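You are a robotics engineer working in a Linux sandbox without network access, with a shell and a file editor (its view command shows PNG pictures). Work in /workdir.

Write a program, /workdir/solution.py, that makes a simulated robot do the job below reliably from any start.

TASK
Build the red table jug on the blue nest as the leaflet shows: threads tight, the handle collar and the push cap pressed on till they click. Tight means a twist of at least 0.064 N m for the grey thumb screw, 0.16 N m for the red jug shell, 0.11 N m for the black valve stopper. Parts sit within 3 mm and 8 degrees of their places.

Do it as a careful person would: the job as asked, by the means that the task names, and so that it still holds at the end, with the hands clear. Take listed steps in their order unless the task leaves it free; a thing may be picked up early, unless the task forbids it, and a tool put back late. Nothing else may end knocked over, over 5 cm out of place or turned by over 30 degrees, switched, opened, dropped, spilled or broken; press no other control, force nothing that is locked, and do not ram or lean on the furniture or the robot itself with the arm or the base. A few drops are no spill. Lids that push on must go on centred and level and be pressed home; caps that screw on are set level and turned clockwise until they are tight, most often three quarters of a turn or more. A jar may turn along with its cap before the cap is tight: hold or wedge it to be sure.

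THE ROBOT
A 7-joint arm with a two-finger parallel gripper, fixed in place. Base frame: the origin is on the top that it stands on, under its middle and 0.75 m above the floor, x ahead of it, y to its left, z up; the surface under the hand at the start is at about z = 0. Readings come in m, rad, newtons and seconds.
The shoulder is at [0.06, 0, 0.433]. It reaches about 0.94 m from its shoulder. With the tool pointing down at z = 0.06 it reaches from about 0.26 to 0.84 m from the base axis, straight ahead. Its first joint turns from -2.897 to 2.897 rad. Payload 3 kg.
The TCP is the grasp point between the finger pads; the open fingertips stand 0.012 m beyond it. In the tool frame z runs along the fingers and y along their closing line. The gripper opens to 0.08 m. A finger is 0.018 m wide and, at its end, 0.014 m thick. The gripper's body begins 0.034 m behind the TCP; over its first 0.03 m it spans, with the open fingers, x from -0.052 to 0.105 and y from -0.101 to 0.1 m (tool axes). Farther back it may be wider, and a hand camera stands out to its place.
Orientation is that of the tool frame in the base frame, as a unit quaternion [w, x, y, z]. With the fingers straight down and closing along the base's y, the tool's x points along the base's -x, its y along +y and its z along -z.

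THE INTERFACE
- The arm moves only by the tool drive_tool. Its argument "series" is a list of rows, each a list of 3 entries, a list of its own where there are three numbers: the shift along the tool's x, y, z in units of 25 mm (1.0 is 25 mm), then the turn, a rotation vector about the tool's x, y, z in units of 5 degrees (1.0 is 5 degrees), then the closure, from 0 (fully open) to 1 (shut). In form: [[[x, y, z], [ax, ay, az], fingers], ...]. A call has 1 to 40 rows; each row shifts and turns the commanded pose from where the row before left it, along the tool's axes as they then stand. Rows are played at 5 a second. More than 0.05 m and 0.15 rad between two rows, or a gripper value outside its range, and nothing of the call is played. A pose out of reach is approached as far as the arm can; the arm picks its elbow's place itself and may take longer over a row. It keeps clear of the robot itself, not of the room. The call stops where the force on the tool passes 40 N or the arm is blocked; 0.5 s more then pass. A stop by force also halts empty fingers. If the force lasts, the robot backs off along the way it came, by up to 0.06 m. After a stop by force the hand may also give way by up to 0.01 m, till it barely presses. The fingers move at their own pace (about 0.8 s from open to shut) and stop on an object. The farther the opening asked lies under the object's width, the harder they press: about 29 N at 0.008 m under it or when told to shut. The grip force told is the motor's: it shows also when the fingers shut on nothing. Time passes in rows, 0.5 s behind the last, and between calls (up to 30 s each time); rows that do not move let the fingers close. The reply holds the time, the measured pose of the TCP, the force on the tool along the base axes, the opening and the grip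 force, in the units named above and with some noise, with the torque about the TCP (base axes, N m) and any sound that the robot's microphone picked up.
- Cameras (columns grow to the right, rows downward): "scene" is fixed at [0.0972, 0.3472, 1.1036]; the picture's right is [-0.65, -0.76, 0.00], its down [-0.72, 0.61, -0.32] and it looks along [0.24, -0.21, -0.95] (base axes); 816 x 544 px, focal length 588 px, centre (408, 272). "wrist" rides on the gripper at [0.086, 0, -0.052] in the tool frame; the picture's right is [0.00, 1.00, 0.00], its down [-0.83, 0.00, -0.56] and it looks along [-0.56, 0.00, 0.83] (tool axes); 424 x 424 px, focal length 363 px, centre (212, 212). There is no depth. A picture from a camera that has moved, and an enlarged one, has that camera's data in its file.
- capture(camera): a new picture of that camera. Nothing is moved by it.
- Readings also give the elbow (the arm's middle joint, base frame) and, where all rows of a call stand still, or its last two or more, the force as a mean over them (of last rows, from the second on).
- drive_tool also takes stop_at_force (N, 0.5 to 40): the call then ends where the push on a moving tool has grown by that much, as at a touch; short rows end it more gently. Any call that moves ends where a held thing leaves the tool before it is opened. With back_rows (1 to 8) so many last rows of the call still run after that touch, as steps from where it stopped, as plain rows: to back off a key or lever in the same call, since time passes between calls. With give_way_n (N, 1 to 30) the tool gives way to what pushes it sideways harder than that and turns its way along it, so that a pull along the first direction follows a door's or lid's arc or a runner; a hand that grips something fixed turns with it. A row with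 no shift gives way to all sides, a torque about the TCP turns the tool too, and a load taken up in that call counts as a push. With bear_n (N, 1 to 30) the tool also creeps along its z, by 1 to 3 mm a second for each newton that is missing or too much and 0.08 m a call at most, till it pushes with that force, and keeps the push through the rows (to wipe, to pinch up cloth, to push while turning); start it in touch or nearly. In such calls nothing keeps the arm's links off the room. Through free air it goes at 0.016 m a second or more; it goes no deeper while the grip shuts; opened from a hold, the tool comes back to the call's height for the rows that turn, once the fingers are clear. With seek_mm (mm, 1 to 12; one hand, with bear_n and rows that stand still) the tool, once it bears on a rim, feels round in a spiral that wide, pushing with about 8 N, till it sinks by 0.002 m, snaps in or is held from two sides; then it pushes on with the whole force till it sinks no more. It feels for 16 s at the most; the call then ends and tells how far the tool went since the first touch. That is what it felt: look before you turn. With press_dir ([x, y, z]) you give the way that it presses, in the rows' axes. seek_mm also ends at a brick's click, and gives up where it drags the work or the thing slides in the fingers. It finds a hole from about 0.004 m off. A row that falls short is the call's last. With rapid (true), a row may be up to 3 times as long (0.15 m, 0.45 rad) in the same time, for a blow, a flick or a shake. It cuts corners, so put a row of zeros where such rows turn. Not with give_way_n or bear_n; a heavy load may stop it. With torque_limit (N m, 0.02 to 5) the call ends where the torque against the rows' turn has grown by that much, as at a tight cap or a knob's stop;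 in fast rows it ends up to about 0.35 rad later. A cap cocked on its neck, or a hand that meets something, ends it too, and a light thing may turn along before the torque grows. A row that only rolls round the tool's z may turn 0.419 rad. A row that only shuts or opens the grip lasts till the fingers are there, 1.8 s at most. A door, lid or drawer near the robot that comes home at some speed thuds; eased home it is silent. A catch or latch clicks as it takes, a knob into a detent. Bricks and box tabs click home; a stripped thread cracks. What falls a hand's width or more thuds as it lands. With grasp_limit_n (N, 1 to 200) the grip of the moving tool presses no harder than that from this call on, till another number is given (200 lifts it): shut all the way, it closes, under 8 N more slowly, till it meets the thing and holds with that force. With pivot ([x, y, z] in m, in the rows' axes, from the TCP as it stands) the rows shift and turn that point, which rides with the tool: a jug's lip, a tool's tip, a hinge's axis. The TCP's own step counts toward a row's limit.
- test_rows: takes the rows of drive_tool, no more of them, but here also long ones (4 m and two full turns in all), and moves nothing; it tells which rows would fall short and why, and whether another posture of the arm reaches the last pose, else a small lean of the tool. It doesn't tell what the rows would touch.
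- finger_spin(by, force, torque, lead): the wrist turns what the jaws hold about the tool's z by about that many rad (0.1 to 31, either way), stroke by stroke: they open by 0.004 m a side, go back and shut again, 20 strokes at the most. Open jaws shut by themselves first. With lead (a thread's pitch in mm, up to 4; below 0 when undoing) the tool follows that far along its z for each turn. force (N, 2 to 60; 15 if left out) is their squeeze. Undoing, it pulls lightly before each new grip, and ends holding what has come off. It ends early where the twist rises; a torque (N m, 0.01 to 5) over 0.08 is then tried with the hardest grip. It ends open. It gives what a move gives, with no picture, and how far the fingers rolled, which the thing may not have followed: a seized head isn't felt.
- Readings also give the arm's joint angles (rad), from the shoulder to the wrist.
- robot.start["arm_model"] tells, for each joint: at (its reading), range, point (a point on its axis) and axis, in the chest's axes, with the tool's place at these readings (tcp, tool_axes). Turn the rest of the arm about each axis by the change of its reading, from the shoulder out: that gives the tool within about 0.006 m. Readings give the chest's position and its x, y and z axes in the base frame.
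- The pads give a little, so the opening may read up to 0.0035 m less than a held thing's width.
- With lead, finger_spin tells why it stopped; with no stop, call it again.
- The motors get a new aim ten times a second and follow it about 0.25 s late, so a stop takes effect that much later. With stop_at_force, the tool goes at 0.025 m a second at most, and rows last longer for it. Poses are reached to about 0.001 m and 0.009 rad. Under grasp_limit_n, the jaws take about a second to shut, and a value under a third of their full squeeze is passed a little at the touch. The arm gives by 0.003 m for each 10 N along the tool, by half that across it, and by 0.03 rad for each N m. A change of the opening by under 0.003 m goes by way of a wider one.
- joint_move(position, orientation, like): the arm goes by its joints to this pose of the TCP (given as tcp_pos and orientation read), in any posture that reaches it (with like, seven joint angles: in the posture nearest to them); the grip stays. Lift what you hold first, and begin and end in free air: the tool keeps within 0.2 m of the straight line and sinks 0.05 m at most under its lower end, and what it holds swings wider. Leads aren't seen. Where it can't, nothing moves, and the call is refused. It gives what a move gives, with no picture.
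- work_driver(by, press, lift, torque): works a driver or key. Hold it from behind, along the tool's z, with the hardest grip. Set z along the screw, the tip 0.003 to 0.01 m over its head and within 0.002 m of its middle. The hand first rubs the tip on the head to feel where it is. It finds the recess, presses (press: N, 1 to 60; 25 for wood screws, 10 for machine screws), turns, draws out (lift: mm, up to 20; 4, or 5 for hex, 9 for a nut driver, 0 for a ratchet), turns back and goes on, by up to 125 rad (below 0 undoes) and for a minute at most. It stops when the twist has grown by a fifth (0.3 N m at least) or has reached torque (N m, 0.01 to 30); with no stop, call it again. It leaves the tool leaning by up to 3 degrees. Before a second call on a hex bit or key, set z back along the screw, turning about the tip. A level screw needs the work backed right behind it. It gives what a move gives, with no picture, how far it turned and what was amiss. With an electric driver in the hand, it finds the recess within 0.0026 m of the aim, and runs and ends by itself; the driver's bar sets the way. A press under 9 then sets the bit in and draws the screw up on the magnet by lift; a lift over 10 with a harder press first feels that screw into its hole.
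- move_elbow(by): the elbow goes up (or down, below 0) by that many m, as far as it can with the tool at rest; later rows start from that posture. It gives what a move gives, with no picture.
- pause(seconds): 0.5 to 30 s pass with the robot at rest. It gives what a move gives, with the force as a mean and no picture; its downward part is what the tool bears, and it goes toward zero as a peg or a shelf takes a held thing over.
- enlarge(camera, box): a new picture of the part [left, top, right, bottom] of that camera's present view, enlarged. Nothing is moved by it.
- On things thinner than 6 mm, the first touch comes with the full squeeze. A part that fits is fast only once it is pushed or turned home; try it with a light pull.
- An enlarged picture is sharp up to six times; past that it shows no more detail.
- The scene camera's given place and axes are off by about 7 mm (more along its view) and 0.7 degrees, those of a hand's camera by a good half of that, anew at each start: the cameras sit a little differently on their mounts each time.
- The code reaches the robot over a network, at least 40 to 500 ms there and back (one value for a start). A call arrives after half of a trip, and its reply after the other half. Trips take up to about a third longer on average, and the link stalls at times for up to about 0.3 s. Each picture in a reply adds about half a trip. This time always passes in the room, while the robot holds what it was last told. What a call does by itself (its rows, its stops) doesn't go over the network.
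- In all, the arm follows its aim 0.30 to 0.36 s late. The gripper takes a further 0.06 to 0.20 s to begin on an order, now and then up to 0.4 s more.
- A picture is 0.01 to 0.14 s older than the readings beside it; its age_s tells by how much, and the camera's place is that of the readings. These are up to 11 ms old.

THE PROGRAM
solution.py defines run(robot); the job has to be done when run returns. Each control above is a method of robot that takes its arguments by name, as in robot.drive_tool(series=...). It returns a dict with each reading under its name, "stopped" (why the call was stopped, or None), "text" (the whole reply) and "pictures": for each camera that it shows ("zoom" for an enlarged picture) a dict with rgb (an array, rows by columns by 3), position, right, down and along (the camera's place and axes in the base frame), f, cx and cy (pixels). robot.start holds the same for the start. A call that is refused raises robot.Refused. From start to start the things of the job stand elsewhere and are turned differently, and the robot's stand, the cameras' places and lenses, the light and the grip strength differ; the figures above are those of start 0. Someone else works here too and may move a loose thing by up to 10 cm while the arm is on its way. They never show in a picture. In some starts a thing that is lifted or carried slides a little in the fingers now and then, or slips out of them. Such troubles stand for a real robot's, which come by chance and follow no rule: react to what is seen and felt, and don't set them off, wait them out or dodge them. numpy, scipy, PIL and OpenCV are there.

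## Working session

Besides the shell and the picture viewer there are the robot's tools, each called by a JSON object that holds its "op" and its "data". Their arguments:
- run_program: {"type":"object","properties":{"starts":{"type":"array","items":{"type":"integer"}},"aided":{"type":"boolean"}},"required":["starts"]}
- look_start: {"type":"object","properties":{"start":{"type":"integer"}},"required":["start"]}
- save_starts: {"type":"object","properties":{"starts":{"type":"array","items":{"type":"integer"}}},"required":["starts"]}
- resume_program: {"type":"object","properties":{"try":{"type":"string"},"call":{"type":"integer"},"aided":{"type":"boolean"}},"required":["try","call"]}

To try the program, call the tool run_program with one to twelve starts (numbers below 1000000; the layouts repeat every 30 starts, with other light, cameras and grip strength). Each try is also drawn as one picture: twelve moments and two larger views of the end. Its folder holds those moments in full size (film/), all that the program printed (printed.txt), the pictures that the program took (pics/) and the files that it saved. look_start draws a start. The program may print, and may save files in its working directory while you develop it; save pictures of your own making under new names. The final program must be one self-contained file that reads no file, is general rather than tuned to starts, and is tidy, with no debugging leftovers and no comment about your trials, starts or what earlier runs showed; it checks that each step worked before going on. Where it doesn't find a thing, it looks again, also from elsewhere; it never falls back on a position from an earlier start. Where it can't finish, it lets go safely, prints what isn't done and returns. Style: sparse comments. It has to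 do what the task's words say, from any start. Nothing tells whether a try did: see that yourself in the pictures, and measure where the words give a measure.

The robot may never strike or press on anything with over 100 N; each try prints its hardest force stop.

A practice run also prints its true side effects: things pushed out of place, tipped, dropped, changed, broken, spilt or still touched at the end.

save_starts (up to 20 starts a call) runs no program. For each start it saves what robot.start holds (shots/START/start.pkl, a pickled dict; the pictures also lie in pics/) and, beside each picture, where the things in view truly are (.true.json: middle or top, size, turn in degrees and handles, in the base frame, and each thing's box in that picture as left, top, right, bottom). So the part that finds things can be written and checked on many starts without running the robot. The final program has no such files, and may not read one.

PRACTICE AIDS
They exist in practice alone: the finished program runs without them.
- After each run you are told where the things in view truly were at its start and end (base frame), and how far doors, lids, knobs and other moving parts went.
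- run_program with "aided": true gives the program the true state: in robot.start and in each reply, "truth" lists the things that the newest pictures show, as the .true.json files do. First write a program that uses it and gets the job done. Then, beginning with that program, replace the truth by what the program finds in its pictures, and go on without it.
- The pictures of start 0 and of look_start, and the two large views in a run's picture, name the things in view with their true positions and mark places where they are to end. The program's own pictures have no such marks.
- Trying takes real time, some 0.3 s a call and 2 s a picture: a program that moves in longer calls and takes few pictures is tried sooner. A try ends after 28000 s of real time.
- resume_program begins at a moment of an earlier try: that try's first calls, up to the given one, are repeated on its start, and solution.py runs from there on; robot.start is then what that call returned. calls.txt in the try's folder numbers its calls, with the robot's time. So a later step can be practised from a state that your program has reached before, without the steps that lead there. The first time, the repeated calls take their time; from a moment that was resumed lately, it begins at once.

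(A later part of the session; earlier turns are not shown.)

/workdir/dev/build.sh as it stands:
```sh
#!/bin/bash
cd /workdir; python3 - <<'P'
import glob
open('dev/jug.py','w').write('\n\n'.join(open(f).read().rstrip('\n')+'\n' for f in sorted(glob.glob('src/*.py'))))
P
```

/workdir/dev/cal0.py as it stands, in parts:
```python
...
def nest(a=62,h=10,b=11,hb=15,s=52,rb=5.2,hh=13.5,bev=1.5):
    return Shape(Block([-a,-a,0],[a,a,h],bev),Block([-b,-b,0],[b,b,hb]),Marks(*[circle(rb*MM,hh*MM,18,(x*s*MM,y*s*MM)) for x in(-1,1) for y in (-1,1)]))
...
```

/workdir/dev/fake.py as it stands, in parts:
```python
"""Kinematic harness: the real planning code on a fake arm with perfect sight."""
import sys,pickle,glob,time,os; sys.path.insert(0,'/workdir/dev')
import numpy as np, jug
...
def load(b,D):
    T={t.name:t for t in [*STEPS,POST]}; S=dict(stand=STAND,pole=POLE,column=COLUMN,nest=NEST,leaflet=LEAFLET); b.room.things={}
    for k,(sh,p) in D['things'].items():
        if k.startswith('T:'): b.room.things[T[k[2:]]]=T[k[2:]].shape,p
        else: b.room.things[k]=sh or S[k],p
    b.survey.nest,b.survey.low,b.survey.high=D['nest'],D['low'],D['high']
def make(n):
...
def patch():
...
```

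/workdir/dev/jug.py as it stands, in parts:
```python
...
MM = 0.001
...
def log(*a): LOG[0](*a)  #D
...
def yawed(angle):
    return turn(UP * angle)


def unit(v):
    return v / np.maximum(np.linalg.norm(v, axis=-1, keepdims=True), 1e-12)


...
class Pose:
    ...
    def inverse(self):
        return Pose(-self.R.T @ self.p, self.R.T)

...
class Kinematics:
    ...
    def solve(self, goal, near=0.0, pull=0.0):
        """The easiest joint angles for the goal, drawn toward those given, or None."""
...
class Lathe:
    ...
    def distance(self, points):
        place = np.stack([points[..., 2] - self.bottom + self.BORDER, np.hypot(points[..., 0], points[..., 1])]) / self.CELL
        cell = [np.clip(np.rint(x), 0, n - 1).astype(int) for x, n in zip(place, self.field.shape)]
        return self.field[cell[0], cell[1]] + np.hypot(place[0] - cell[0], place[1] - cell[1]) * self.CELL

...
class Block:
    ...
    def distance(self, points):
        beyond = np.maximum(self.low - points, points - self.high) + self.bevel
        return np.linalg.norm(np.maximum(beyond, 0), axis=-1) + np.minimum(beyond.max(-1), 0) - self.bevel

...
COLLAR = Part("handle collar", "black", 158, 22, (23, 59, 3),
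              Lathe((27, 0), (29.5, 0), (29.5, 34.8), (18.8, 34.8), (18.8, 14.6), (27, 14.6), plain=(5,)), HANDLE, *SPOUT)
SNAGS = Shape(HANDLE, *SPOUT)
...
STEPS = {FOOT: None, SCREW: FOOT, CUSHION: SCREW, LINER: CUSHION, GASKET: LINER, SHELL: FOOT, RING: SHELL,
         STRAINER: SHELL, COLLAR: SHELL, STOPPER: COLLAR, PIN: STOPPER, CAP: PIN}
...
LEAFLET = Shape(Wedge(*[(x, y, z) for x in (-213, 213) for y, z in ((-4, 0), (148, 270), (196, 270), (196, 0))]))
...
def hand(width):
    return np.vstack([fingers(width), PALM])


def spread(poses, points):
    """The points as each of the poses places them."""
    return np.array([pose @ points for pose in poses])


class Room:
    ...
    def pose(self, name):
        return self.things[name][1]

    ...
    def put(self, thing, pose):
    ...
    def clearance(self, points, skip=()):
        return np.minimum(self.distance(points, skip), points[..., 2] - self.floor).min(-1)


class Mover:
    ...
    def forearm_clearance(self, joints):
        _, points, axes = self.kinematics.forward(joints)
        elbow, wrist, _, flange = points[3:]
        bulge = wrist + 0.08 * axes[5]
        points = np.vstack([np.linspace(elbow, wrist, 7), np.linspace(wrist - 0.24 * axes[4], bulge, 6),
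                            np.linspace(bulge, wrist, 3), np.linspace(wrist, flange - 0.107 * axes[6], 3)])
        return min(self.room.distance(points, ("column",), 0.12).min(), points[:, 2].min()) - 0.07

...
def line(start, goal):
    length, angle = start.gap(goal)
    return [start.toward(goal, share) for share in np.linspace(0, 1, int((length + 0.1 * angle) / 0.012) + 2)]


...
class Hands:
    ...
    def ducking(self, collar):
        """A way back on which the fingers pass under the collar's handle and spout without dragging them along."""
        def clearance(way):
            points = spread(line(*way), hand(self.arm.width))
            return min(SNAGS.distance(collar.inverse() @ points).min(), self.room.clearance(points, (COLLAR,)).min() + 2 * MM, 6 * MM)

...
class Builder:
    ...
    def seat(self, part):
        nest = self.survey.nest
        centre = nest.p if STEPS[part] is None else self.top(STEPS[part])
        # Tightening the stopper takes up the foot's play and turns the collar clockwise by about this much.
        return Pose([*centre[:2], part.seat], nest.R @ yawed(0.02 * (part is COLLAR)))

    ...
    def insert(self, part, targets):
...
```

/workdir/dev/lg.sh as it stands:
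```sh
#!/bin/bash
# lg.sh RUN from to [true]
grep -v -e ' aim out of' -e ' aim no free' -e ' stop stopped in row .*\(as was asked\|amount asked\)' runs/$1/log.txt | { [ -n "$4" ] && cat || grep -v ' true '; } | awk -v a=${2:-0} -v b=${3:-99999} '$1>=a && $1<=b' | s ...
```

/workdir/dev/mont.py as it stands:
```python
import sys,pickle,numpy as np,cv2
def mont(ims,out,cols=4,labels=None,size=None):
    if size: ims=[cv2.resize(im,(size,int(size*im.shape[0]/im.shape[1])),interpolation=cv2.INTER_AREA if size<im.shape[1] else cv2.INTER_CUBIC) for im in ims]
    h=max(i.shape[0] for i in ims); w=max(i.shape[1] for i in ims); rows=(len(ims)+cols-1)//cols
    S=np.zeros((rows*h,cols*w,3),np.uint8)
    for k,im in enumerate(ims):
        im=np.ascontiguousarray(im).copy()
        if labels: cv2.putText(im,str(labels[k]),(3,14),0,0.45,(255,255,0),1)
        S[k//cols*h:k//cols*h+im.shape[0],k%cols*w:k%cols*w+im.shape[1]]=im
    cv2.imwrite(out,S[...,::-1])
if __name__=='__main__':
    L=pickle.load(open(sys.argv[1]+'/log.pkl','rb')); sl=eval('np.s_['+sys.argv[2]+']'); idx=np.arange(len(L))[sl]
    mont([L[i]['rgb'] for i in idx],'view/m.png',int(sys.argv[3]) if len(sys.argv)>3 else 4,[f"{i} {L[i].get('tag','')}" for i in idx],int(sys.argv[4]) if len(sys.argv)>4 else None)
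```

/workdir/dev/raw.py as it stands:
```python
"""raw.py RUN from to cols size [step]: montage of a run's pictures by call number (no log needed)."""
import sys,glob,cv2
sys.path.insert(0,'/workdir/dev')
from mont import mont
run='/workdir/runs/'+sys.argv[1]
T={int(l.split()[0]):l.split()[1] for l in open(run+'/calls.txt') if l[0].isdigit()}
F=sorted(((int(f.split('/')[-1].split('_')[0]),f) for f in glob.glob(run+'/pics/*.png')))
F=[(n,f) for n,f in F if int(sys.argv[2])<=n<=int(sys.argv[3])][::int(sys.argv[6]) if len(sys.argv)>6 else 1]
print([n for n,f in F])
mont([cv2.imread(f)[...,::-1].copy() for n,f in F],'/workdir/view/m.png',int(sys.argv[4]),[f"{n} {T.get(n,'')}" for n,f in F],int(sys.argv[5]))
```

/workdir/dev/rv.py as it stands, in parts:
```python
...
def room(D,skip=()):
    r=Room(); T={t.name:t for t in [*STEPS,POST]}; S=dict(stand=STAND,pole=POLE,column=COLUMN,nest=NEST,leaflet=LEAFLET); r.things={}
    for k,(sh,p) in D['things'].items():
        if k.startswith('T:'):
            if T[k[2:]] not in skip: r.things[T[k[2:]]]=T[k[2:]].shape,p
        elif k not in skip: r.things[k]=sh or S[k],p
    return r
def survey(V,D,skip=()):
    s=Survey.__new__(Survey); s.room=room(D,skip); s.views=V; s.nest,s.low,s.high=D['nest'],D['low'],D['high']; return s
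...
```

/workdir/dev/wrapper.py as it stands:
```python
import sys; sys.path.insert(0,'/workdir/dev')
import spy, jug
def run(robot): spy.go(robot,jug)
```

```bash
cd /workdir/dev && cat > /tmp/t.py <<'E'
import sys; sys.path.insert(0,'/workdir/dev')
from fake import *
patch(); b=make(6)
for p in list(STEPS)[:8]: b.room.put(p,b.seat(p)); b.built.append(p)
y=unit(np.array([-.9977,.068,0])); z=unit(np.array([-.068,-.9977,0])); R=np.c_[np.cross(y,z),y,z]
n=b.survey.nest.p; print(n)
b.arm.pose=Pose([n[0]-.0006,n[1]+.0111,.1703],R); b.arm.width=.071
for yaw in (-25,-13,0,13):
    c=Pose([n[0],n[1],.159],yawed(np.radians(yaw))); b.room.put(COLLAR,c)
    way=b.hands.ducking(c); P=spread(line(*way),hand(.071))
    print(yaw,(way[0].p-b.arm.pose.p)/MM,SNAGS.distance(c.inverse()@(b.arm.pose@hand(.071))).min()/MM,SNAGS.distance(c.inverse()@P).min()/MM,b.room.clearance(P,(COLLAR,)).min()/MM)
E
python3 /tmp/t.py; (OMP_NUM_THREADS=1 timeout 280 python3 fake.py 4 5 > /tmp/a.txt 2>&1 & OMP_NUM_THREADS=1 timeout 280 python3 fake.py 6 9 > /tmp/b.txt 2>&1; wait; cat /tmp/a.txt /tmp/b.txt)
```

```text
[0.16 0.32 0.  ]
-25 [  0.27   3.99 -10.  ] -2.8124344249787443 3.1512359813725688 3.6644237853074313
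-13 [ 0.  0. -8.] -9.339794972140769e-06 6.774563827440181 4.839725040954718
0 [ 0.27  3.99 -6.  ] 0.020805013154944624 6.5941643063949416 4.781080096770523
13 [ 0.  0. -4.] 3.7968980130894234 6.78907273124555 4.839725040954718
4 D r0.42 34s ok [7,13,3,4]1s ring:inse0.4/0.4 strainer:inse0.4/0.4 collar:rest0.5/1.2 pin:inse0.4/0.4 
5 D r0.34 29s ok [7,13,3,4]1s arc1.9/0.2 ring:park0.6/0.6 liner:inse0.4/0.4 gasket:inse0.4/0.4 shell:inse0.4/0.4 arc1.8/0.4 ring:inse0.4/0.4 strainer:inse0.6/0.6 collar:rest0.1/1.6 collar:inse0.4/0.4 stopper:inse0.4/0.4 arc1.8/0.4 pin:inse0.4/0.4 cap:inse0.4/0.4 ['unreachable [349.89  64.55 180.09]', 'unreachable [333.96  43.85 172.95]']
6 D r0.36 33s ok [7,13,3,4]2s arc2.2/0.2 ring:inse0.6/0.6 collar:park0.2/0.2 collar:rest0.0/1.6 
9 D r0.51 30s ok [7,14,3,4]1s arc1.8/0.0 cushion:inse0.4/0.4 collar:park1.0/0.7 collar:rest0.0/1.6 cap:inse0.4/0.4 ['unreachable [321.1  195.64 126.29]', 'unreachable [313.1  189.65  97.29]']
```

View /workdir/runs/036_start213/film.png

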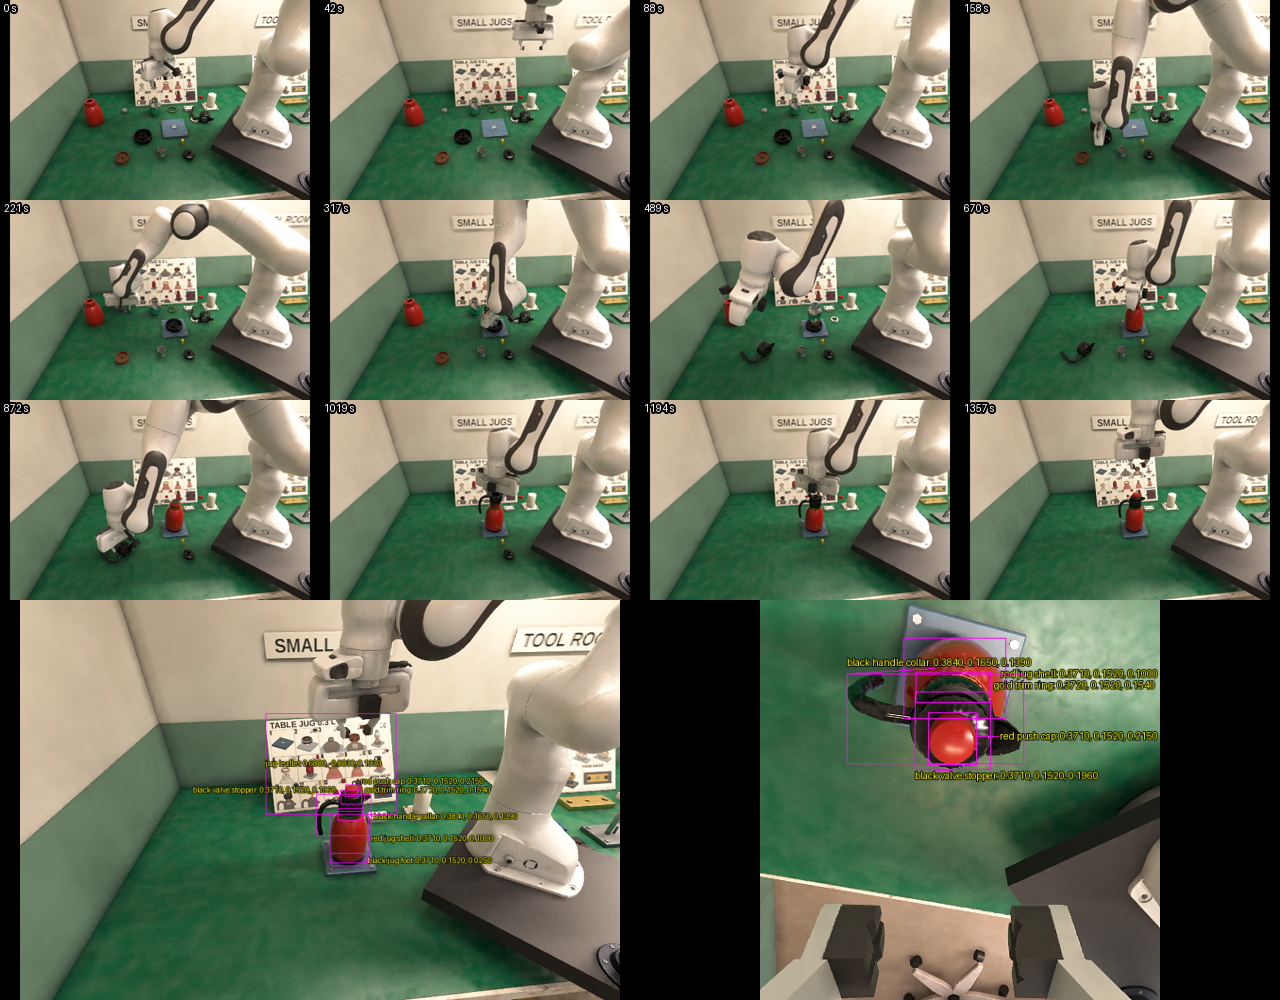

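```bash
cd /workdir && python3 - <<'E'
import cv2,glob,numpy as np
F=sorted(glob.glob('runs/036_start213/film/*.png')); a=cv2.imread(F[0],0); print(a.shape)
s=a.shape[1]/300
x0,y0,x1,y1=[int(v*s) for v in (172,64,194,100)]
t=a[y0:y1,x0:x1]
for f in F:
    b=cv2.imread(f,0)[y0-12:y1+12,x0-12:x1+12]; r=cv2.matchTemplate(b,t,cv2.TM_CCOEFF_NORMED); _,m,_,l=cv2.minMaxLoc(r); print(f[-12:],round(m,2),l[0]-12,l[1]-12)
E
ls runs/036_start213/pics | grep png | sort -n | tail -16 | tr '\n' ' '; python3 dev/raw.py 036_start213 985 1100 5 300; grep -h "bench" runs/*/log.txt | tail -3; for r in runs/0*; do n=${r##*start}; if [ $((n%30)) = 3 ] && [ -f $r/log.txt ]; then echo $r; grep "move push cap" $r/log.txt; fi; done
```

```text
(400, 640)
lm/00_0s.png 1.0 0 0
m/01_42s.png 0.97 0 0
m/02_88s.png 0.98 0 0
/03_158s.png 0.98 0 0
/04_221s.png 0.98 0 0
/05_317s.png 0.26 12 7
/06_489s.png 0.98 0 0
/07_670s.png 0.31 0 0
/08_872s.png 0.98 0 0
09_1019s.png 0.24 0 0
10_1194s.png 0.26 1 0
11_1357s.png 0.87 1 -3
938_wrist.png 942_wrist.png 958_zoom.png 961_zoom.png 965_zoom.png 967_zoom.png 974_wrist.png 976_wrist.png 981_wrist.png 993_zoom.png 995_zoom.png 1002_wrist.png 1004_wrist.png 1009_wrist.png 1025_zoom.png 1028_zoom.png [993, 995, 1002, 1004, 1009, 1025, 1028]
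41 #26 bench -134.90 0.70 [-36. 240.   0.] [-549. -351.] [409.5 396. ]
98 #67 bench -134.90 1.00 [  0. 246.   0.] [-576.  -355.5] [612. 441.]
114 #76 bench -134.98 1.00 [  0. 246.   0.] [-576.  -355.5] [612. 441.]
runs/023_start3
runs/024_start3
1627 #900 move push cap insert slant 0.20 0.20 spot [ 0.  0. 11.] 0.01
```

View /workdir/view/m.png

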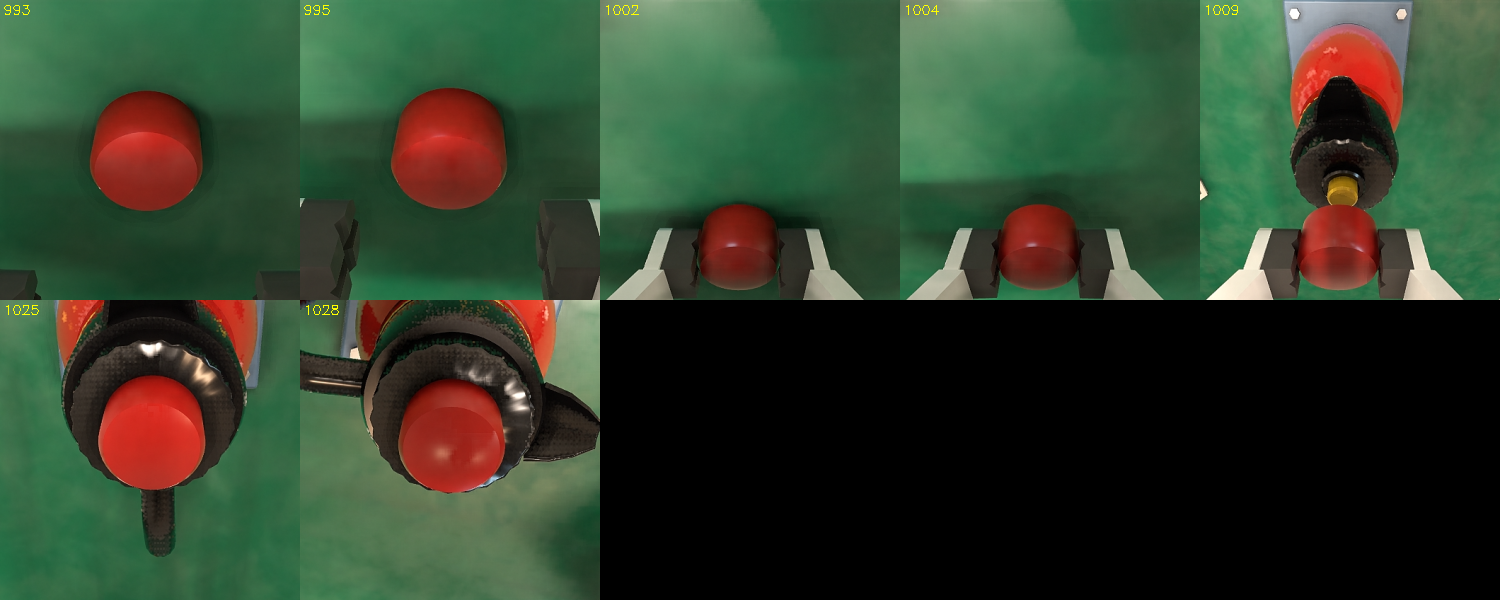

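```bash
cd /workdir && cat > /tmp/t.py <<'E'
import sys,json; sys.path.insert(0,'/workdir/dev')
from fake import *
b=make(3); K=b.arm.kinematics
L=Pose([.606,-.075,0],yawed(np.radians(-135)))@Pose([0,-.096,0]); print(L.p,b.room.pose('leaflet').p)
b.room.things={'leaflet':(LEAFLET,L)}
M=Pose([.086,0,-.052],np.c_[[0,1,0],[-.829,0,-.559],[-.559,0,.829]])
for n,f in sorted((int(f.split('/')[-1].split('_')[0]),f) for f in glob.glob('/workdir/runs/036_start213/pics/*.json')):
    if n<640: continue
    j=json.load(open(f)); R=Rotation.from_matrix(np.c_[j['right'],j['down'],j['along']]).as_matrix(); T=Pose(j['position'],R)@M.inverse()
    if 'zoom' in f: continue
    q=K.solve(T,b.arm.joints,.02)
    print(n,(T.p/MM).round(),round(b.room.distance(T@hand(.04),far=.3).min()/MM),None if q is None else (round(b.mover.forearm_clearance(q)/MM),q))
E
python3 /tmp/t.py; cat runs/036_start213/pics/993_zoom.json
```

```text
[ 0.54 -0.01  0.  ] [ 0.54 -0.01  0.  ]
648 [457. 418.  89.] 291 (50, array([0.8 , 0.7 , 0.01, 2.08, 0.04, 0.32, 0.78]))
650 [459. 417.  62.] 274 (50, array([0.79, 0.77, 0.02, 2.05, 0.07, 0.28, 0.74]))
658 [460. 418.  40.] 265 (50, array([0.79, 0.83, 0.02, 2.01, 0.07, 0.26, 0.75]))
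660 [460. 419.  62.] 275 (50, array([0.8 , 0.77, 0.01, 2.04, 0.07, 0.29, 0.75]))
665 [379. 152. 209.] 142 (50, array([0.33, 0.82, 0.01, 1.78, 0.16, 2.09, 0.09]))
680 [382. 152. 179.] 125 (50, array([0.34, 0.9 , 0.  , 1.74, 0.17, 2.06, 0.07]))
723 [380. 153. 178.] 127 (50, array([0.31, 0.9 , 0.03, 1.74, 0.15, 2.06, 0.1 ]))
746 [363. 148. 303.] 273 (50, array([ 0.45, -0.38,  0.  ,  2.82, -0.  ,  0.8 ,  0.03]))
749 [377. 144. 304.] 276 (50, array([ 0.47, -0.4 , -0.02,  2.86, -0.17,  0.67, -1.65]))
753 [373. 152. 236.] 251 (50, array([ 0.45, -0.17,  0.  ,  2.88, -0.01,  0.46, -2.52]))
755 [371. 151. 208.] 239 (50, array([ 0.45, -0.07,  0.  ,  2.89, -0.01,  0.33, -2.54]))
762 [371. 152. 186.] 229 (50, array([ 0.45,  0.02,  0.  ,  2.89,  0.  ,  0.23, -2.55]))
764 [370. 151. 206.] 239 (50, array([ 0.45, -0.07,  0.  ,  2.9 ,  0.  ,  0.31, -2.55]))
768 [372. 150. 223.] 248 (50, array([ 0.44, -0.13,  0.  ,  2.9 , -0.02,  0.37, -1.21]))
786 [372. 151. 196.] 236 (50, array([ 0.45, -0.02,  0.  ,  2.89, -0.03,  0.27, -1.2 ]))
801 [373. 143. 300.] 288 (50, array([ 0.45, -0.38,  0.  ,  2.84, -0.13,  0.73, -1.13]))
804 [362. 154. 300.] 295 (50, array([ 0.46, -0.37,  0.  ,  2.83,  0.07,  0.77,  0.51]))
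816 [220. 253.  26.] 300 (50, array([ 1.  ,  0.7 ,  0.  ,  2.79, -0.02, -0.35, -0.29]))
818 [220. 254.  48.] 300 (50, array([ 1.01,  0.6 ,  0.  ,  2.84, -0.02, -0.3 , -0.28]))
822 [370. 150. 236.] 241 (50, array([ 0.45, -0.19,  0.  ,  2.9 , -0.01,  0.42, -0.33]))
936 [280. 211.  35.] 244 (50, array([ 0.74,  0.66,  0.02,  2.8 ,  0.04, -0.33,  0.64]))
938 [280. 210.  57.] 254 (50, array([ 0.74,  0.57,  0.03,  2.85,  0.04, -0.28,  0.64]))
942 [371. 152. 263.] 263 (50, array([ 0.46, -0.28,  0.  ,  2.89,  0.01,  0.52,  0.36]))
974 [ 394. -230.   19.] 4 (10, array([-0.82,  0.78,  0.08,  2.55, -0.29, -0.34, -0.57]))
976 [ 394. -232.   42.] 5 (21, array([-0.84,  0.7 ,  0.08,  2.59, -0.34, -0.3 , -0.54]))
981 [ 222. -386.   39.] 191 (50, array([-1.28,  0.65,  0.08,  2.4 ,  0.02,  0.28, -2.9 ]))
1002 [ 220. -379.   19.] 172 (50, array([-1.18,  0.73,  0.  ,  2.5 , -0.02, -0.08, -0.38]))
1004 [ 221. -379.   41.] 172 (50, array([-1.18,  0.65,  0.  ,  2.53, -0.02, -0.05, -0.37]))
1009 [371. 149. 253.] 249 (50, array([ 0.45, -0.25,  0.  ,  2.9 , -0.01,  0.48, -0.33]))
{"position": [0.1586, -0.3147, 0.118], "right": [0.7063, 0.708, 0.0017], "down": [0.5842, -0.5842, 0.5634], "along": [0.3998, -0.3969, -0.8262], "f": 724.5, "cx": 236.7, "cy": 159.0, "age_s": 0.128}
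```

```bash
cd /workdir && bash dev/build.sh && cp dev/wrapper.py solution.py
```

```text
(no output)
```

{"op": "run_program", "data": {"starts": [214,215,216,223,225,226,228,229,230,231,232], "aided": true}}

```text
start 214: the program ran to its end; ended at 1493 s after 1071 calls; force stops 0; side effects: none; picture: runs/039_start214/film.png
truly, at the start (base frame, m): black jug foot middle [0.428, 0.323, 0.013], turned -155.0 degrees; brown rubber cushion middle [0.523, 0.399, 0.01], turned 42.0 degrees; wide glass liner middle [0.568, 0.117, 0.056], turned 50.0 degrees; white neck gasket middle [0.359, 0.231, 0.006], turned -130.0 degrees; gold trim ring middle [0.284, 0.033, 0.005], turned -97.0 degrees; steel tea strainer middle [0.285, -0.104, 0.023], turned -11.0 degrees; yellow valve pin middle [0.483, 0.154, 0.015], turned -32.0 degrees; grey thumb screw middle [0.65, 0.383, 0.013], turned -40.0 degrees; red jug shell middle [0.706, 0.223, 0.072], turned 139.0 degrees; black handle collar middle [0.331, -0.297, 0.025], turned 79.0 degrees; black valve stopper middle [0.506, 0.009, 0.014], turned -173.0 degrees; red push cap middle [0.299, 0.204, 0.009], turned -57.0 degrees; jug leaflet middle [0.702, -0.063, 0.133], turned -137.0 degrees
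truly, at the end (base frame, m): black jug foot middle [0.407, 0.117, 0.025], turned -137.0 degrees; gold trim ring middle [0.407, 0.116, 0.154], turned -101.0 degrees; red jug shell middle [0.407, 0.117, 0.1], turned -33.0 degrees; black handle collar middle [0.42, 0.129, 0.139], turned -135.0 degrees; black valve stopper middle [0.407, 0.117, 0.196], turned -105.0 degrees; red push cap middle [0.407, 0.117, 0.215], turned -87.0 degrees; jug leaflet middle [0.702, -0.063, 0.133], turned -137.0 degrees
The jug is built.
sim 1493 real 1179 cpu 135 mem 254 ['223:Trouble stopped on the way: the held thing left ', '498:Gone the glass liner has moved', '909:SLID tea strainer [ 0.9   0.19 -4.8 ] 1.37', '974:SLID handle collar [-0.2   0.12  0.26] 1.96', '1123:SLID handle collar [ 0.15  1.02 -0.09] 1.92']

start 215: the program ran to its end; ended at 1501 s after 1000 calls; force stops 0; side effects: none; picture: runs/039_start215/film.png
truly, at the start (base frame, m): black jug foot middle [0.397, 0.248, 0.013], turned -24.0 degrees; brown rubber cushion middle [0.48, -0.071, 0.01], turned 133.0 degrees; wide glass liner middle [0.468, 0.051, 0.056], turned 83.0 degrees; white neck gasket middle [0.303, 0.163, 0.006], turned 104.0 degrees; gold trim ring middle [0.189, 0.113, 0.005], turned 3.0 degrees; steel tea strainer middle [0.129, -0.166, 0.023], turned 166.0 degrees; yellow valve pin middle [0.412, -0.11, 0.015], turned 93.0 degrees; grey thumb screw middle [0.448, 0.165, 0.013], turned 33.0 degrees; red jug shell middle [0.742, 0.134, 0.072], turned -117.0 degrees; black handle collar middle [0.311, -0.348, 0.028], turned -171.0 degrees; black valve stopper middle [0.222, -0.128, 0.014], turned 174.0 degrees; red push cap middle [0.356, -0.086, 0.009],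 turned 145.0 degrees; jug leaflet middle [0.586, -0.176, 0.133], turned -135.0 degrees
truly, at the end (base frame, m): black jug foot middle [0.336, 0.046, 0.025], turned -47.0 degrees; gold trim ring middle [0.336, 0.046, 0.154], turned -86.0 degrees; red jug shell middle [0.336, 0.046, 0.1], turned -19.0 degrees; black handle collar middle [0.349, 0.059, 0.139], turned -134.0 degrees; black valve stopper middle [0.336, 0.046, 0.196], turned -121.0 degrees; red push cap middle [0.336, 0.046, 0.215], turned -153.0 degrees; jug leaflet middle [0.599, -0.184, 0.133], turned -135.0 degrees
The jug is built.
sim 1501 real 1060 cpu 101 mem 260 ['1109:Trouble stopped on the way: stopped in row 4: th']

start 216: the program ran to its end; ended at 1394 s after 998 calls; force stops 0; side effects: none; picture: runs/039_start216/film.png
truly, at the start (base frame, m): black jug foot middle [0.033, 0.527, 0.013], turned -65.0 degrees; brown rubber cushion middle [0.122, 0.762, 0.01], turned 62.0 degrees; wide glass liner middle [0.278, 0.407, 0.056], turned 116.0 degrees; white neck gasket middle [0.027, 0.38, 0.006], turned -63.0 degrees; gold trim ring middle [0.212, 0.155, 0.005], turned -87.0 degrees; steel tea strainer middle [0.18, 0.438, 0.023], turned 123.0 degrees; yellow valve pin middle [0.253, 0.225, 0.015], turned -23.0 degrees; grey thumb screw middle [0.179, 0.574, 0.013], turned -59.0 degrees; red jug shell middle [0.285, 0.547, 0.072], turned 176.0 degrees; black handle collar middle [0.359, -0.041, 0.025], turned -123.0 degrees; black valve stopper middle [0.301, 0.298, 0.014], turned -11.0 degrees; red push cap middle [0.368, -0.043, 0.009], turned -154.0 degrees; jug leaflet middle [0.491, 0.329, 0.133], turned -88.0 degrees
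truly, at the end (base frame, m): black jug foot middle [0.155, 0.32, 0.025], turned 178.0 degrees; gold trim ring middle [0.155, 0.32, 0.154], turned -57.0 degrees; red jug shell middle [0.155, 0.32, 0.1], turned -57.0 degrees; black handle collar middle [0.155, 0.338, 0.139], turned -88.0 degrees; black valve stopper middle [0.155, 0.32, 0.196], turned 147.0 degrees; red push cap middle [0.155, 0.32, 0.215], turned -63.0 degrees; jug leaflet middle [0.491, 0.329, 0.133], turned -88.0 degrees
The jug is built.
sim 1394 real 1015 cpu 118 mem 250 ['608:Gone the jug shell has moved', '983:SLID handle collar [ 0.15  0.32 -0.28] 4.06', '1368:SLID push cap [ 0.01 -0.67  1.08] 1.22']

start 223: the program ran to its end; ended at 1473 s after 942 calls; force stops 0; side effects: none; picture: runs/039_start223/film.png
truly, at the start (base frame, m): black jug foot middle [0.246, 0.599, 0.013], turned 110.0 degrees; brown rubber cushion middle [0.041, 0.598, 0.01], turned -97.0 degrees; wide glass liner middle [0.383, 0.595, 0.056], turned 5.0 degrees; white neck gasket middle [0.073, 0.36, 0.006], turned -177.0 degrees; gold trim ring middle [0.308, 0.265, 0.005], turned -135.0 degrees; steel tea strainer middle [0.262, 0.348, 0.023], turned 34.0 degrees; yellow valve pin middle [0.214, 0.399, 0.015], turned 46.0 degrees; grey thumb screw middle [0.371, 0.731, 0.013], turned 148.0 degrees; red jug shell middle [0.156, 0.744, 0.072], turned -113.0 degrees; black handle collar middle [0.381, 0.107, 0.024], turned 104.0 degrees; black valve stopper middle [0.029, 0.466, 0.014], turned 29.0 degrees; red push cap middle [0.323, 0.439, 0.009], turned -79.0 degrees; jug leaflet middle [0.545, 0.484, 0.133], turned -89.0 degrees
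truly, at the end (base frame, m): gold trim ring middle [0.205, 0.47, 0.154], turned -74.0 degrees; red jug shell middle [0.205, 0.47, 0.1], turned 74.0 degrees; black handle collar middle [0.205, 0.488, 0.139], turned -90.0 degrees; black valve stopper middle [0.205, 0.47, 0.196], turned 87.0 degrees; red push cap middle [0.205, 0.47, 0.215], turned -48.0 degrees; jug leaflet middle [0.545, 0.484, 0.133], turned -89.0 degrees
The jug is built.
sim 1473 real 1047 cpu 133 mem 250 ["915:Gone the handle collar isn't in the fingers", '995:SLID handle collar [ 0.48 -0.37 -9.15] 2.09', '1081:SLID handle collar [ 0.56  0.67 -0.28] 1.04', '1316:HEARD thud', '1316:Trouble stopped on the way: stopped in row 4: th']

start 225: the program ran to its end; ended at 1601 s after 871 calls; force stops 0; side effects: none; picture: runs/039_start225/film.png
truly, at the start (base frame, m): black jug foot middle [0.484, 0.289, 0.013], turned -105.0 degrees; brown rubber cushion middle [0.529, 0.441, 0.01], turned -126.0 degrees; wide glass liner middle [0.567, 0.17, 0.056], turned 48.0 degrees; white neck gasket middle [0.484, -0.062, 0.006], turned -26.0 degrees; gold trim ring middle [0.328, -0.015, 0.005], turned 125.0 degrees; steel tea strainer middle [0.484, 0.045, 0.023], turned 97.0 degrees; yellow valve pin middle [0.503, 0.12, 0.015], turned 47.0 degrees; grey thumb screw middle [0.666, 0.317, 0.013], turned 49.0 degrees; red jug shell middle [0.808, 0.253, 0.072], turned -163.0 degrees; black handle collar middle [0.404, -0.259, 0.025], turned 72.0 degrees; black valve stopper middle [0.259, 0.19, 0.014], turned -125.0 degrees; red push cap middle [0.238, 0.048, 0.009], turned 170.0 degrees; jug leaflet middle [0.655, -0.1, 0.133], turned -134.0 degrees; red buffer middle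 [0.11, -0.272, 0.011], turned -135.0 degrees
truly, at the end (base frame, m): gold trim ring middle [0.406, 0.116, 0.154], turned 124.0 degrees; red jug shell middle [0.407, 0.117, 0.1], turned 25.0 degrees; black handle collar middle [0.419, 0.129, 0.139], turned -135.0 degrees; black valve stopper middle [0.407, 0.117, 0.196], turned -148.0 degrees; red push cap middle [0.407, 0.117, 0.215], turned 141.0 degrees; jug leaflet middle [0.651, -0.094, 0.133], turned -135.0 degrees
The jug is built.
sim 1600 real 1044 cpu 107 mem 251 ['1564:SLID push cap [-0.78 -0.25  1.09] 0.99']

start 226: the program ran to its end; ended at 1440 s after 809 calls; force stops 0; side effects: none; picture: runs/039_start226/film.png
truly, at the start (base frame, m): black jug foot middle [0.408, 0.39, 0.013], turned 54.0 degrees; brown rubber cushion middle [0.602, 0.429, 0.01], turned -22.0 degrees; wide glass liner middle [0.577, 0.077, 0.056], turned 108.0 degrees; white neck gasket middle [0.358, 0.26, 0.006], turned 100.0 degrees; gold trim ring middle [0.282, 0.168, 0.005], turned -10.0 degrees; steel tea strainer middle [0.639, 0.274, 0.023], turned 83.0 degrees; yellow valve pin middle [0.619, 0.141, 0.015], turned -132.0 degrees; grey thumb screw middle [0.532, 0.275, 0.013], turned -60.0 degrees; red jug shell middle [0.775, 0.328, 0.072], turned 70.0 degrees; black handle collar middle [0.441, -0.295, 0.025], turned -99.0 degrees; black valve stopper middle [0.392, -0.053, 0.014], turned -112.0 degrees; red push cap middle [0.536, -0.011, 0.009], turned -144.0 degrees
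truly, at the end (base frame, m): black jug foot middle [0.442, 0.152, 0.025], turned 43.0 degrees; gold trim ring middle [0.442, 0.152, 0.154], turned -39.0 degrees; red jug shell middle [0.442, 0.152, 0.1], turned -133.0 degrees; black handle collar middle [0.454, 0.165, 0.139], turned -133.0 degrees; black valve stopper middle [0.442, 0.152, 0.196], turned -133.0 degrees; red push cap middle [0.442, 0.152, 0.215], turned -113.0 degrees; jug leaflet middle [0.692, -0.07, 0.133], turned -135.0 degrees
The jug is built.
sim 1440 real 962 cpu 90 mem 252 ['1137:REFUSED joint_move it found no way there; nothin', '1137:REFUSED joint_move it found no way there; nothin']

start 228: the program ran to its end; ended at 1465 s after 864 calls; force stops 0; side effects: none; picture: runs/039_start228/film.png
truly, at the start (base frame, m): black jug foot middle [0.448, 0.444, 0.013], turned 11.0 degrees; brown rubber cushion middle [0.632, 0.359, 0.01], turned 111.0 degrees; wide glass liner middle [0.592, 0.236, 0.056], turned 122.0 degrees; white neck gasket middle [0.333, 0.306, 0.006], turned -6.0 degrees; steel tea strainer middle [0.254, 0.242, 0.023], turned -105.0 degrees; yellow valve pin middle [0.46, 0.136, 0.015], turned -105.0 degrees; grey thumb screw middle [0.629, 0.504, 0.013], turned -142.0 degrees; red jug shell middle [0.788, 0.316, 0.072], turned -138.0 degrees; black handle collar middle [0.389, -0.202, 0.025], turned 72.0 degrees; black valve stopper middle [0.291, -0.072, 0.014], turned -29.0 degrees
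truly, at the end (base frame, m): black jug foot middle [0.407, 0.187, 0.025], turned -47.0 degrees; gold trim ring middle [0.406, 0.187, 0.154], turned -70.0 degrees; red jug shell middle [0.407, 0.187, 0.1], turned 168.0 degrees; black handle collar middle [0.419, 0.2, 0.139], turned -134.0 degrees; black valve stopper middle [0.407, 0.187, 0.196], turned 41.0 degrees; red push cap middle [0.407, 0.187, 0.215], turned -49.0 degrees; jug leaflet middle [0.652, -0.026, 0.133], turned -134.0 degrees
The jug is built.
sim 1465 real 1052 cpu 128 mem 253 ['625:SLID neck gasket [-1.01 -0.54  0.12] 8.15']

start 229: the program ran to its end; ended at 1458 s after 1032 calls; force stops 0; side effects: none; picture: runs/039_start229/film.png
truly, at the start (base frame, m): black jug foot middle [0.658, -0.236, 0.013], turned -98.0 degrees; brown rubber cushion middle [0.357, -0.418, 0.01], turned -165.0 degrees; wide glass liner middle [0.498, -0.252, 0.056], turned -34.0 degrees; white neck gasket middle [0.267, -0.144, 0.006], turned 101.0 degrees; gold trim ring middle [0.243, -0.292, 0.005], turned -81.0 degrees; steel tea strainer middle [0.451, -0.378, 0.023], turned 158.0 degrees; yellow valve pin middle [0.566, -0.345, 0.015], turned 106.0 degrees; grey thumb screw middle [0.393, -0.118, 0.013], turned 152.0 degrees; red jug shell middle [0.775, -0.465, 0.072], turned -114.0 degrees; black handle collar middle [0.087, -0.52, 0.026], turned -90.0 degrees; black valve stopper middle [0.094, -0.307, 0.014], turned -119.0 degrees; red push cap middle [-0.021, -0.335, 0.009], turned 143.0 degrees; jug leaflet middle [0.408, -0.58, 0.133], turned -177.0 degrees
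truly, at the end (base frame, m): black jug foot middle [0.37, -0.255, 0.025], turned -93.0 degrees; gold trim ring middle [0.37, -0.255, 0.154], turned -50.0 degrees; red jug shell middle [0.37, -0.255, 0.1], turned -76.0 degrees; black handle collar middle [0.388, -0.255, 0.139], turned -179.0 degrees; black valve stopper middle [0.37, -0.255, 0.196], turned -82.0 degrees; red push cap middle [0.37, -0.255, 0.215], turned -162.0 degrees; jug leaflet middle [0.408, -0.58, 0.133], turned -177.0 degrees
The jug is built.
sim 1458 real 1018 cpu 102 mem 254 ['578:Gone the neck gasket has moved', '1421:SLID push cap [-1.87  0.08 -0.92] 1.25']

start 230: the program ran to its end; ended at 1616 s after 1108 calls; force stops 0; side effects: none; picture: runs/039_start230/film.png
truly, at the start (base frame, m): black jug foot middle [0.582, 0.248, 0.013], turned -137.0 degrees; brown rubber cushion middle [0.684, 0.345, 0.01], turned 29.0 degrees; wide glass liner middle [0.735, 0.161, 0.056], turned 154.0 degrees; white neck gasket middle [0.391, 0.047, 0.006], turned -89.0 degrees; gold trim ring middle [0.386, 0.237, 0.005], turned -122.0 degrees; steel tea strainer middle [0.569, 0.025, 0.023], turned 63.0 degrees; yellow valve pin middle [0.605, 0.097, 0.015], turned 165.0 degrees; red jug shell middle [0.851, 0.267, 0.072], turned -157.0 degrees; black handle collar middle [0.432, -0.285, 0.025], turned 23.0 degrees; black valve stopper middle [0.466, -0.025, 0.014], turned 48.0 degrees; red push cap middle [0.254, -0.083, 0.009], turned 66.0 degrees; jug leaflet middle [0.727, -0.105, 0.133], turned -135.0 degrees
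truly, at the end (base frame, m): black jug foot middle [0.477, 0.117, 0.025], turned -137.0 degrees; gold trim ring middle [0.477, 0.117, 0.154], turned -152.0 degrees; red jug shell middle [0.477, 0.117, 0.1], turned -177.0 degrees; black handle collar middle [0.49, 0.129, 0.139], turned -136.0 degrees; black valve stopper middle [0.477, 0.117, 0.196], turned 53.0 degrees; red push cap middle [0.477, 0.117, 0.215], turned 130.0 degrees; jug leaflet middle [0.727, -0.105, 0.133], turned -135.0 degrees
The jug is built.
sim 1616 real 1148 cpu 104 mem 296 ['429:Trouble stopped on the way: the held thing left ', '861:SLID trim ring [-0.11 -0.2  -4.33] 1.38', '960:SLID trim ring [0.24 0.2  0.26] 3.43', '1007:SLID trim ring [ 0.4   0.35 -0.22] 2.53', '1521:SLID valve pin [-1.11  0.67 -0.4 ] 0.76', '1589:SLID push cap [-1.17 -0.47 -1.1 ] 3.16']

start 231: the program ran to its end; ended at 1277 s after 793 calls; force stops 0; side effects: none; picture: runs/039_start231/film.png
truly, at the start (base frame, m): black jug foot middle [0.239, 0.119, 0.013], turned 30.0 degrees; brown rubber cushion middle [0.488, 0.388, 0.01], turned 63.0 degrees; wide glass liner middle [0.727, 0.368, 0.056], turned -95.0 degrees; white neck gasket middle [0.603, 0.087, 0.006], turned -87.0 degrees; gold trim ring middle [0.23, -0.038, 0.005], turned -125.0 degrees; steel tea strainer middle [0.322, 0.045, 0.023], turned 120.0 degrees; yellow valve pin middle [0.256, 0.019, 0.015], turned 155.0 degrees; grey thumb screw middle [0.476, 0.226, 0.013], turned -91.0 degrees; red jug shell middle [0.67, 0.189, 0.072], turned -168.0 degrees; black handle collar middle [0.554, 0.041, 0.025], turned 42.0 degrees; red push cap middle [0.275, -0.134, 0.009], turned 42.0 degrees; jug leaflet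 middle [0.651, -0.104, 0.133], turned -135.0 degrees
truly, at the end (base frame, m): gold trim ring middle [0.407, 0.117, 0.154], turned -62.0 degrees; red jug shell middle [0.407, 0.117, 0.1], turned 80.0 degrees; black handle collar middle [0.42, 0.129, 0.139], turned -136.0 degrees; black valve stopper middle [0.407, 0.117, 0.196], turned 11.0 degrees; red push cap middle [0.407, 0.117, 0.215], turned 71.0 degrees; jug leaflet middle [0.662, -0.114, 0.133], turned -134.0 degrees
The jug is built.
sim 1277 real 933 cpu 100 mem 253 ['217:SLID jug foot [ 1.65  0.22 -6.23] 2.37', '959:SLID handle collar [-0.05  0.01 -0.1 ] 2.26']

start 232: the program ran to its end; ended at 1448 s after 887 calls; force stops 0; side effects: none; picture: runs/039_start232/film.png
truly, at the start (base frame, m): black jug foot middle [0.606, 0.249, 0.013], turned 80.0 degrees; brown rubber cushion middle [0.779, 0.251, 0.01], turned 60.0 degrees; wide glass liner middle [0.647, 0.108, 0.056], turned 129.0 degrees; white neck gasket middle [0.377, 0.182, 0.006], turned 41.0 degrees; gold trim ring middle [0.353, 0.053, 0.005], turned -173.0 degrees; steel tea strainer middle [0.6, 0.028, 0.023], turned -17.0 degrees; yellow valve pin middle [0.495, 0.059, 0.015], turned 145.0 degrees; grey thumb screw middle [0.563, 0.389, 0.013], turned 103.0 degrees; red jug shell middle [0.885, 0.325, 0.072], turned 68.0 degrees; black handle collar middle [0.53, -0.075, 0.013], turned -120.0 degrees; black valve stopper middle [0.534, -0.253, 0.014], turned 118.0 degrees; red push cap middle [0.47, -0.312, 0.009], turned -141.0 degrees; red buffer middle [0.216, -0.237, 0.011], turned -135.0 degrees; silver core plate middle [0.209, -0.378, 0.008], turned -135.0 degrees; red buffer middle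 [0.163, -0.184, 0.011], turned -135.0 degrees; blue retainer plate middle [0.12, -0.332, 0.005], turned -135.0 degrees
truly, at the end (base frame, m): gold trim ring middle [0.513, 0.151, 0.154], turned -172.0 degrees; red jug shell middle [0.513, 0.152, 0.1], turned 19.0 degrees; black handle collar middle [0.525, 0.165, 0.139], turned -135.0 degrees; black valve stopper middle [0.513, 0.152, 0.196], turned -174.0 degrees; red push cap middle [0.513, 0.152, 0.215], turned -81.0 degrees; jug leaflet middle [0.764, -0.064, 0.133], turned -137.0 degrees
The jug is built.
sim 1448 real 992 cpu 95 mem 254 []
```

```bash
cd /workdir && python3 dev/final.py >/dev/null; cp dev/tidy.py solution.py; cat > dev/brief.sh <<'E'
#!/bin/bash
# one line a run: steps with their moves (I/R/P), touches (t), slides (s) and troubles (!)
for r in runs/$1_start*; do echo "$(basename $r) $(awk '/=====/{printf " %s:", substr($NF,1,3)} / move .* insert/{printf "I"} / move .* rest_on/{printf "R"} / move .* park/{printf "P"} / touch /&&!/stop/{printf "t"} /SLID/{printf "s"} /TROUBLE/{printf "!"} /HEARD/&&!/snap/{printf "<%s>",$4}' $r/log.txt)"; done
E
bash dev/brief.sh 039
```

```text
039_start214  foo:It scr:I!PIt cus:It lin:I!It gas:Itt she:It rin:It str:Ist col:RstItttttttttsttttttttt sto:It pin:Itt cap:It
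039_start215  foo:It scr:It cus:It lin:PIt gas:Itttt she:It rin:It str:Itt col:Rt!It sto:It pin:It cap:It
039_start216  foo:It scr:It cus:Ittt lin:It gas:It she:I!Itt rin:It str:It col:PsRttIt sto:It pin:It cap:Ist
039_start223  foo:It scr:It cus:Itt lin:It gas:Itt she:It rin:It str:It col:P!RsttIst sto:It pin:I<thud>!It cap:It
039_start225  foo:It scr:It cus:It lin:It gas:It she:It rin:It str:It col:PRttIt sto:It pin:It cap:Ist
039_start226  foo:It scr:It cus:It lin:It gas:It she:Itt rin:It str:It col:RtIt sto:It pin:It cap:It
039_start228  foo:It scr:It cus:It lin:PIt gas:Itst she:Itt rin:It str:It col:RttIt sto:It pin:Itt cap:It
039_start229  foo:Ittt scr:It cus:It lin:It gas:I!Itt she:It rin:It str:It col:RtttIttttttttt sto:It pin:It cap:Ist
039_start230  foo:It scr:It cus:It lin:I!PIt gas:It she:Ittt rin:Istttttttttsttttsttttttttt str:It col:RtttIt sto:It pin:Istt cap:Ist
039_start231  foo:Ist scr:It cus:Itt lin:It gas:It she:It rin:It str:It col:RtIst sto:It pin:It cap:It
039_start232  foo:It scr:It cus:Itt lin:It gas:It she:Itt rin:It str:It col:RtIt sto:It pin:It cap:It
```

```bash
cd /workdir && cat > dev/moved.py <<'E'
"""when did things that weren't in hand move?"""
import sys,pickle,glob,numpy as np
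np.set_printoptions(precision=2,suppress=True,linewidth=200)
for run in sorted(sum((glob.glob('/workdir/runs/'+a+'*') for a in sys.argv[1:]),[])):
    try: L=pickle.load(open(run+'/log.pkl','rb'))
    except Exception: continue
    last={}; out=[]
    for i,l in enumerate(L):
        for t in l['truth'] or ():
            k=t['name']; c=np.array(t['centre'])*1000
            if sum(u['name']==k for u in l['truth'])>1 or 'buffer' in k: continue
            if k in last and np.linalg.norm(c-last[k][0])>3.5:
                parts={m['part'] for m in L[last[k][1]:i+1]}
                if not any(p and k.endswith(p) for p in parts): out.append(f"{k.split()[-1]} {(c-last[k][0]).round()} #{L[last[k][1]]['n']}-{l['n']} {[p.split()[-1] for p in parts if p]}")
            last[k]=c,i
    if out: print(run.split('/')[-1],*out,sep='\n   ')
E
python3 dev/moved.py 039 033; W=170 bash dev/lg.sh 039_start215 1085 1135
```

```text
033_start191
   pin [-13. -28.  -9.] #635-643 ['collar']
033_start201
   collar [-57. -51.  -1.] #276-280 ['liner', 'gasket']
039_start215
   leaflet [13. -8.  0.] #721-741 ['collar']
039_start225
   leaflet [-4.  6.  0.] #566-611 ['collar']
039_start231
   leaflet [ 11. -10.   0.] #552-562 ['collar']
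1087 #721 held handle collar [1.54 -1. 1.24] 0.96 0.63 0.56 57.80 at [336.83 45.91 198.85]
1106 #731 touch [0. 0. 0.] 3.09 [0.68 -0.47 3.09] [0.3 -0.5 0.1]
1109 #733 stop stopped in row 4: the arm was blocked (hand on something outside) [0.40 0.30 0.50]
1109 #733 TROUBLE Trouble stopped on the way: stopped in row 4: the arm was blocked (hand on something outside)
1112 #735 stop stopped in row 3: the arm was blocked (hand on something outside) [-0.30 0.40 0.30]
1114 #736 move handle collar insert slant 0.39 0.39 spot [0. 0. 23.] 6.00 0.00
1124 #741 sight handle collar [0.73 0.36 0.74] [336.62 46.76 159.74] 0.54 0.00
1127 #743 sight handle collar [0.41 0.3 0.77] [336.29 46.7 159.77] 0.54 0.00
```

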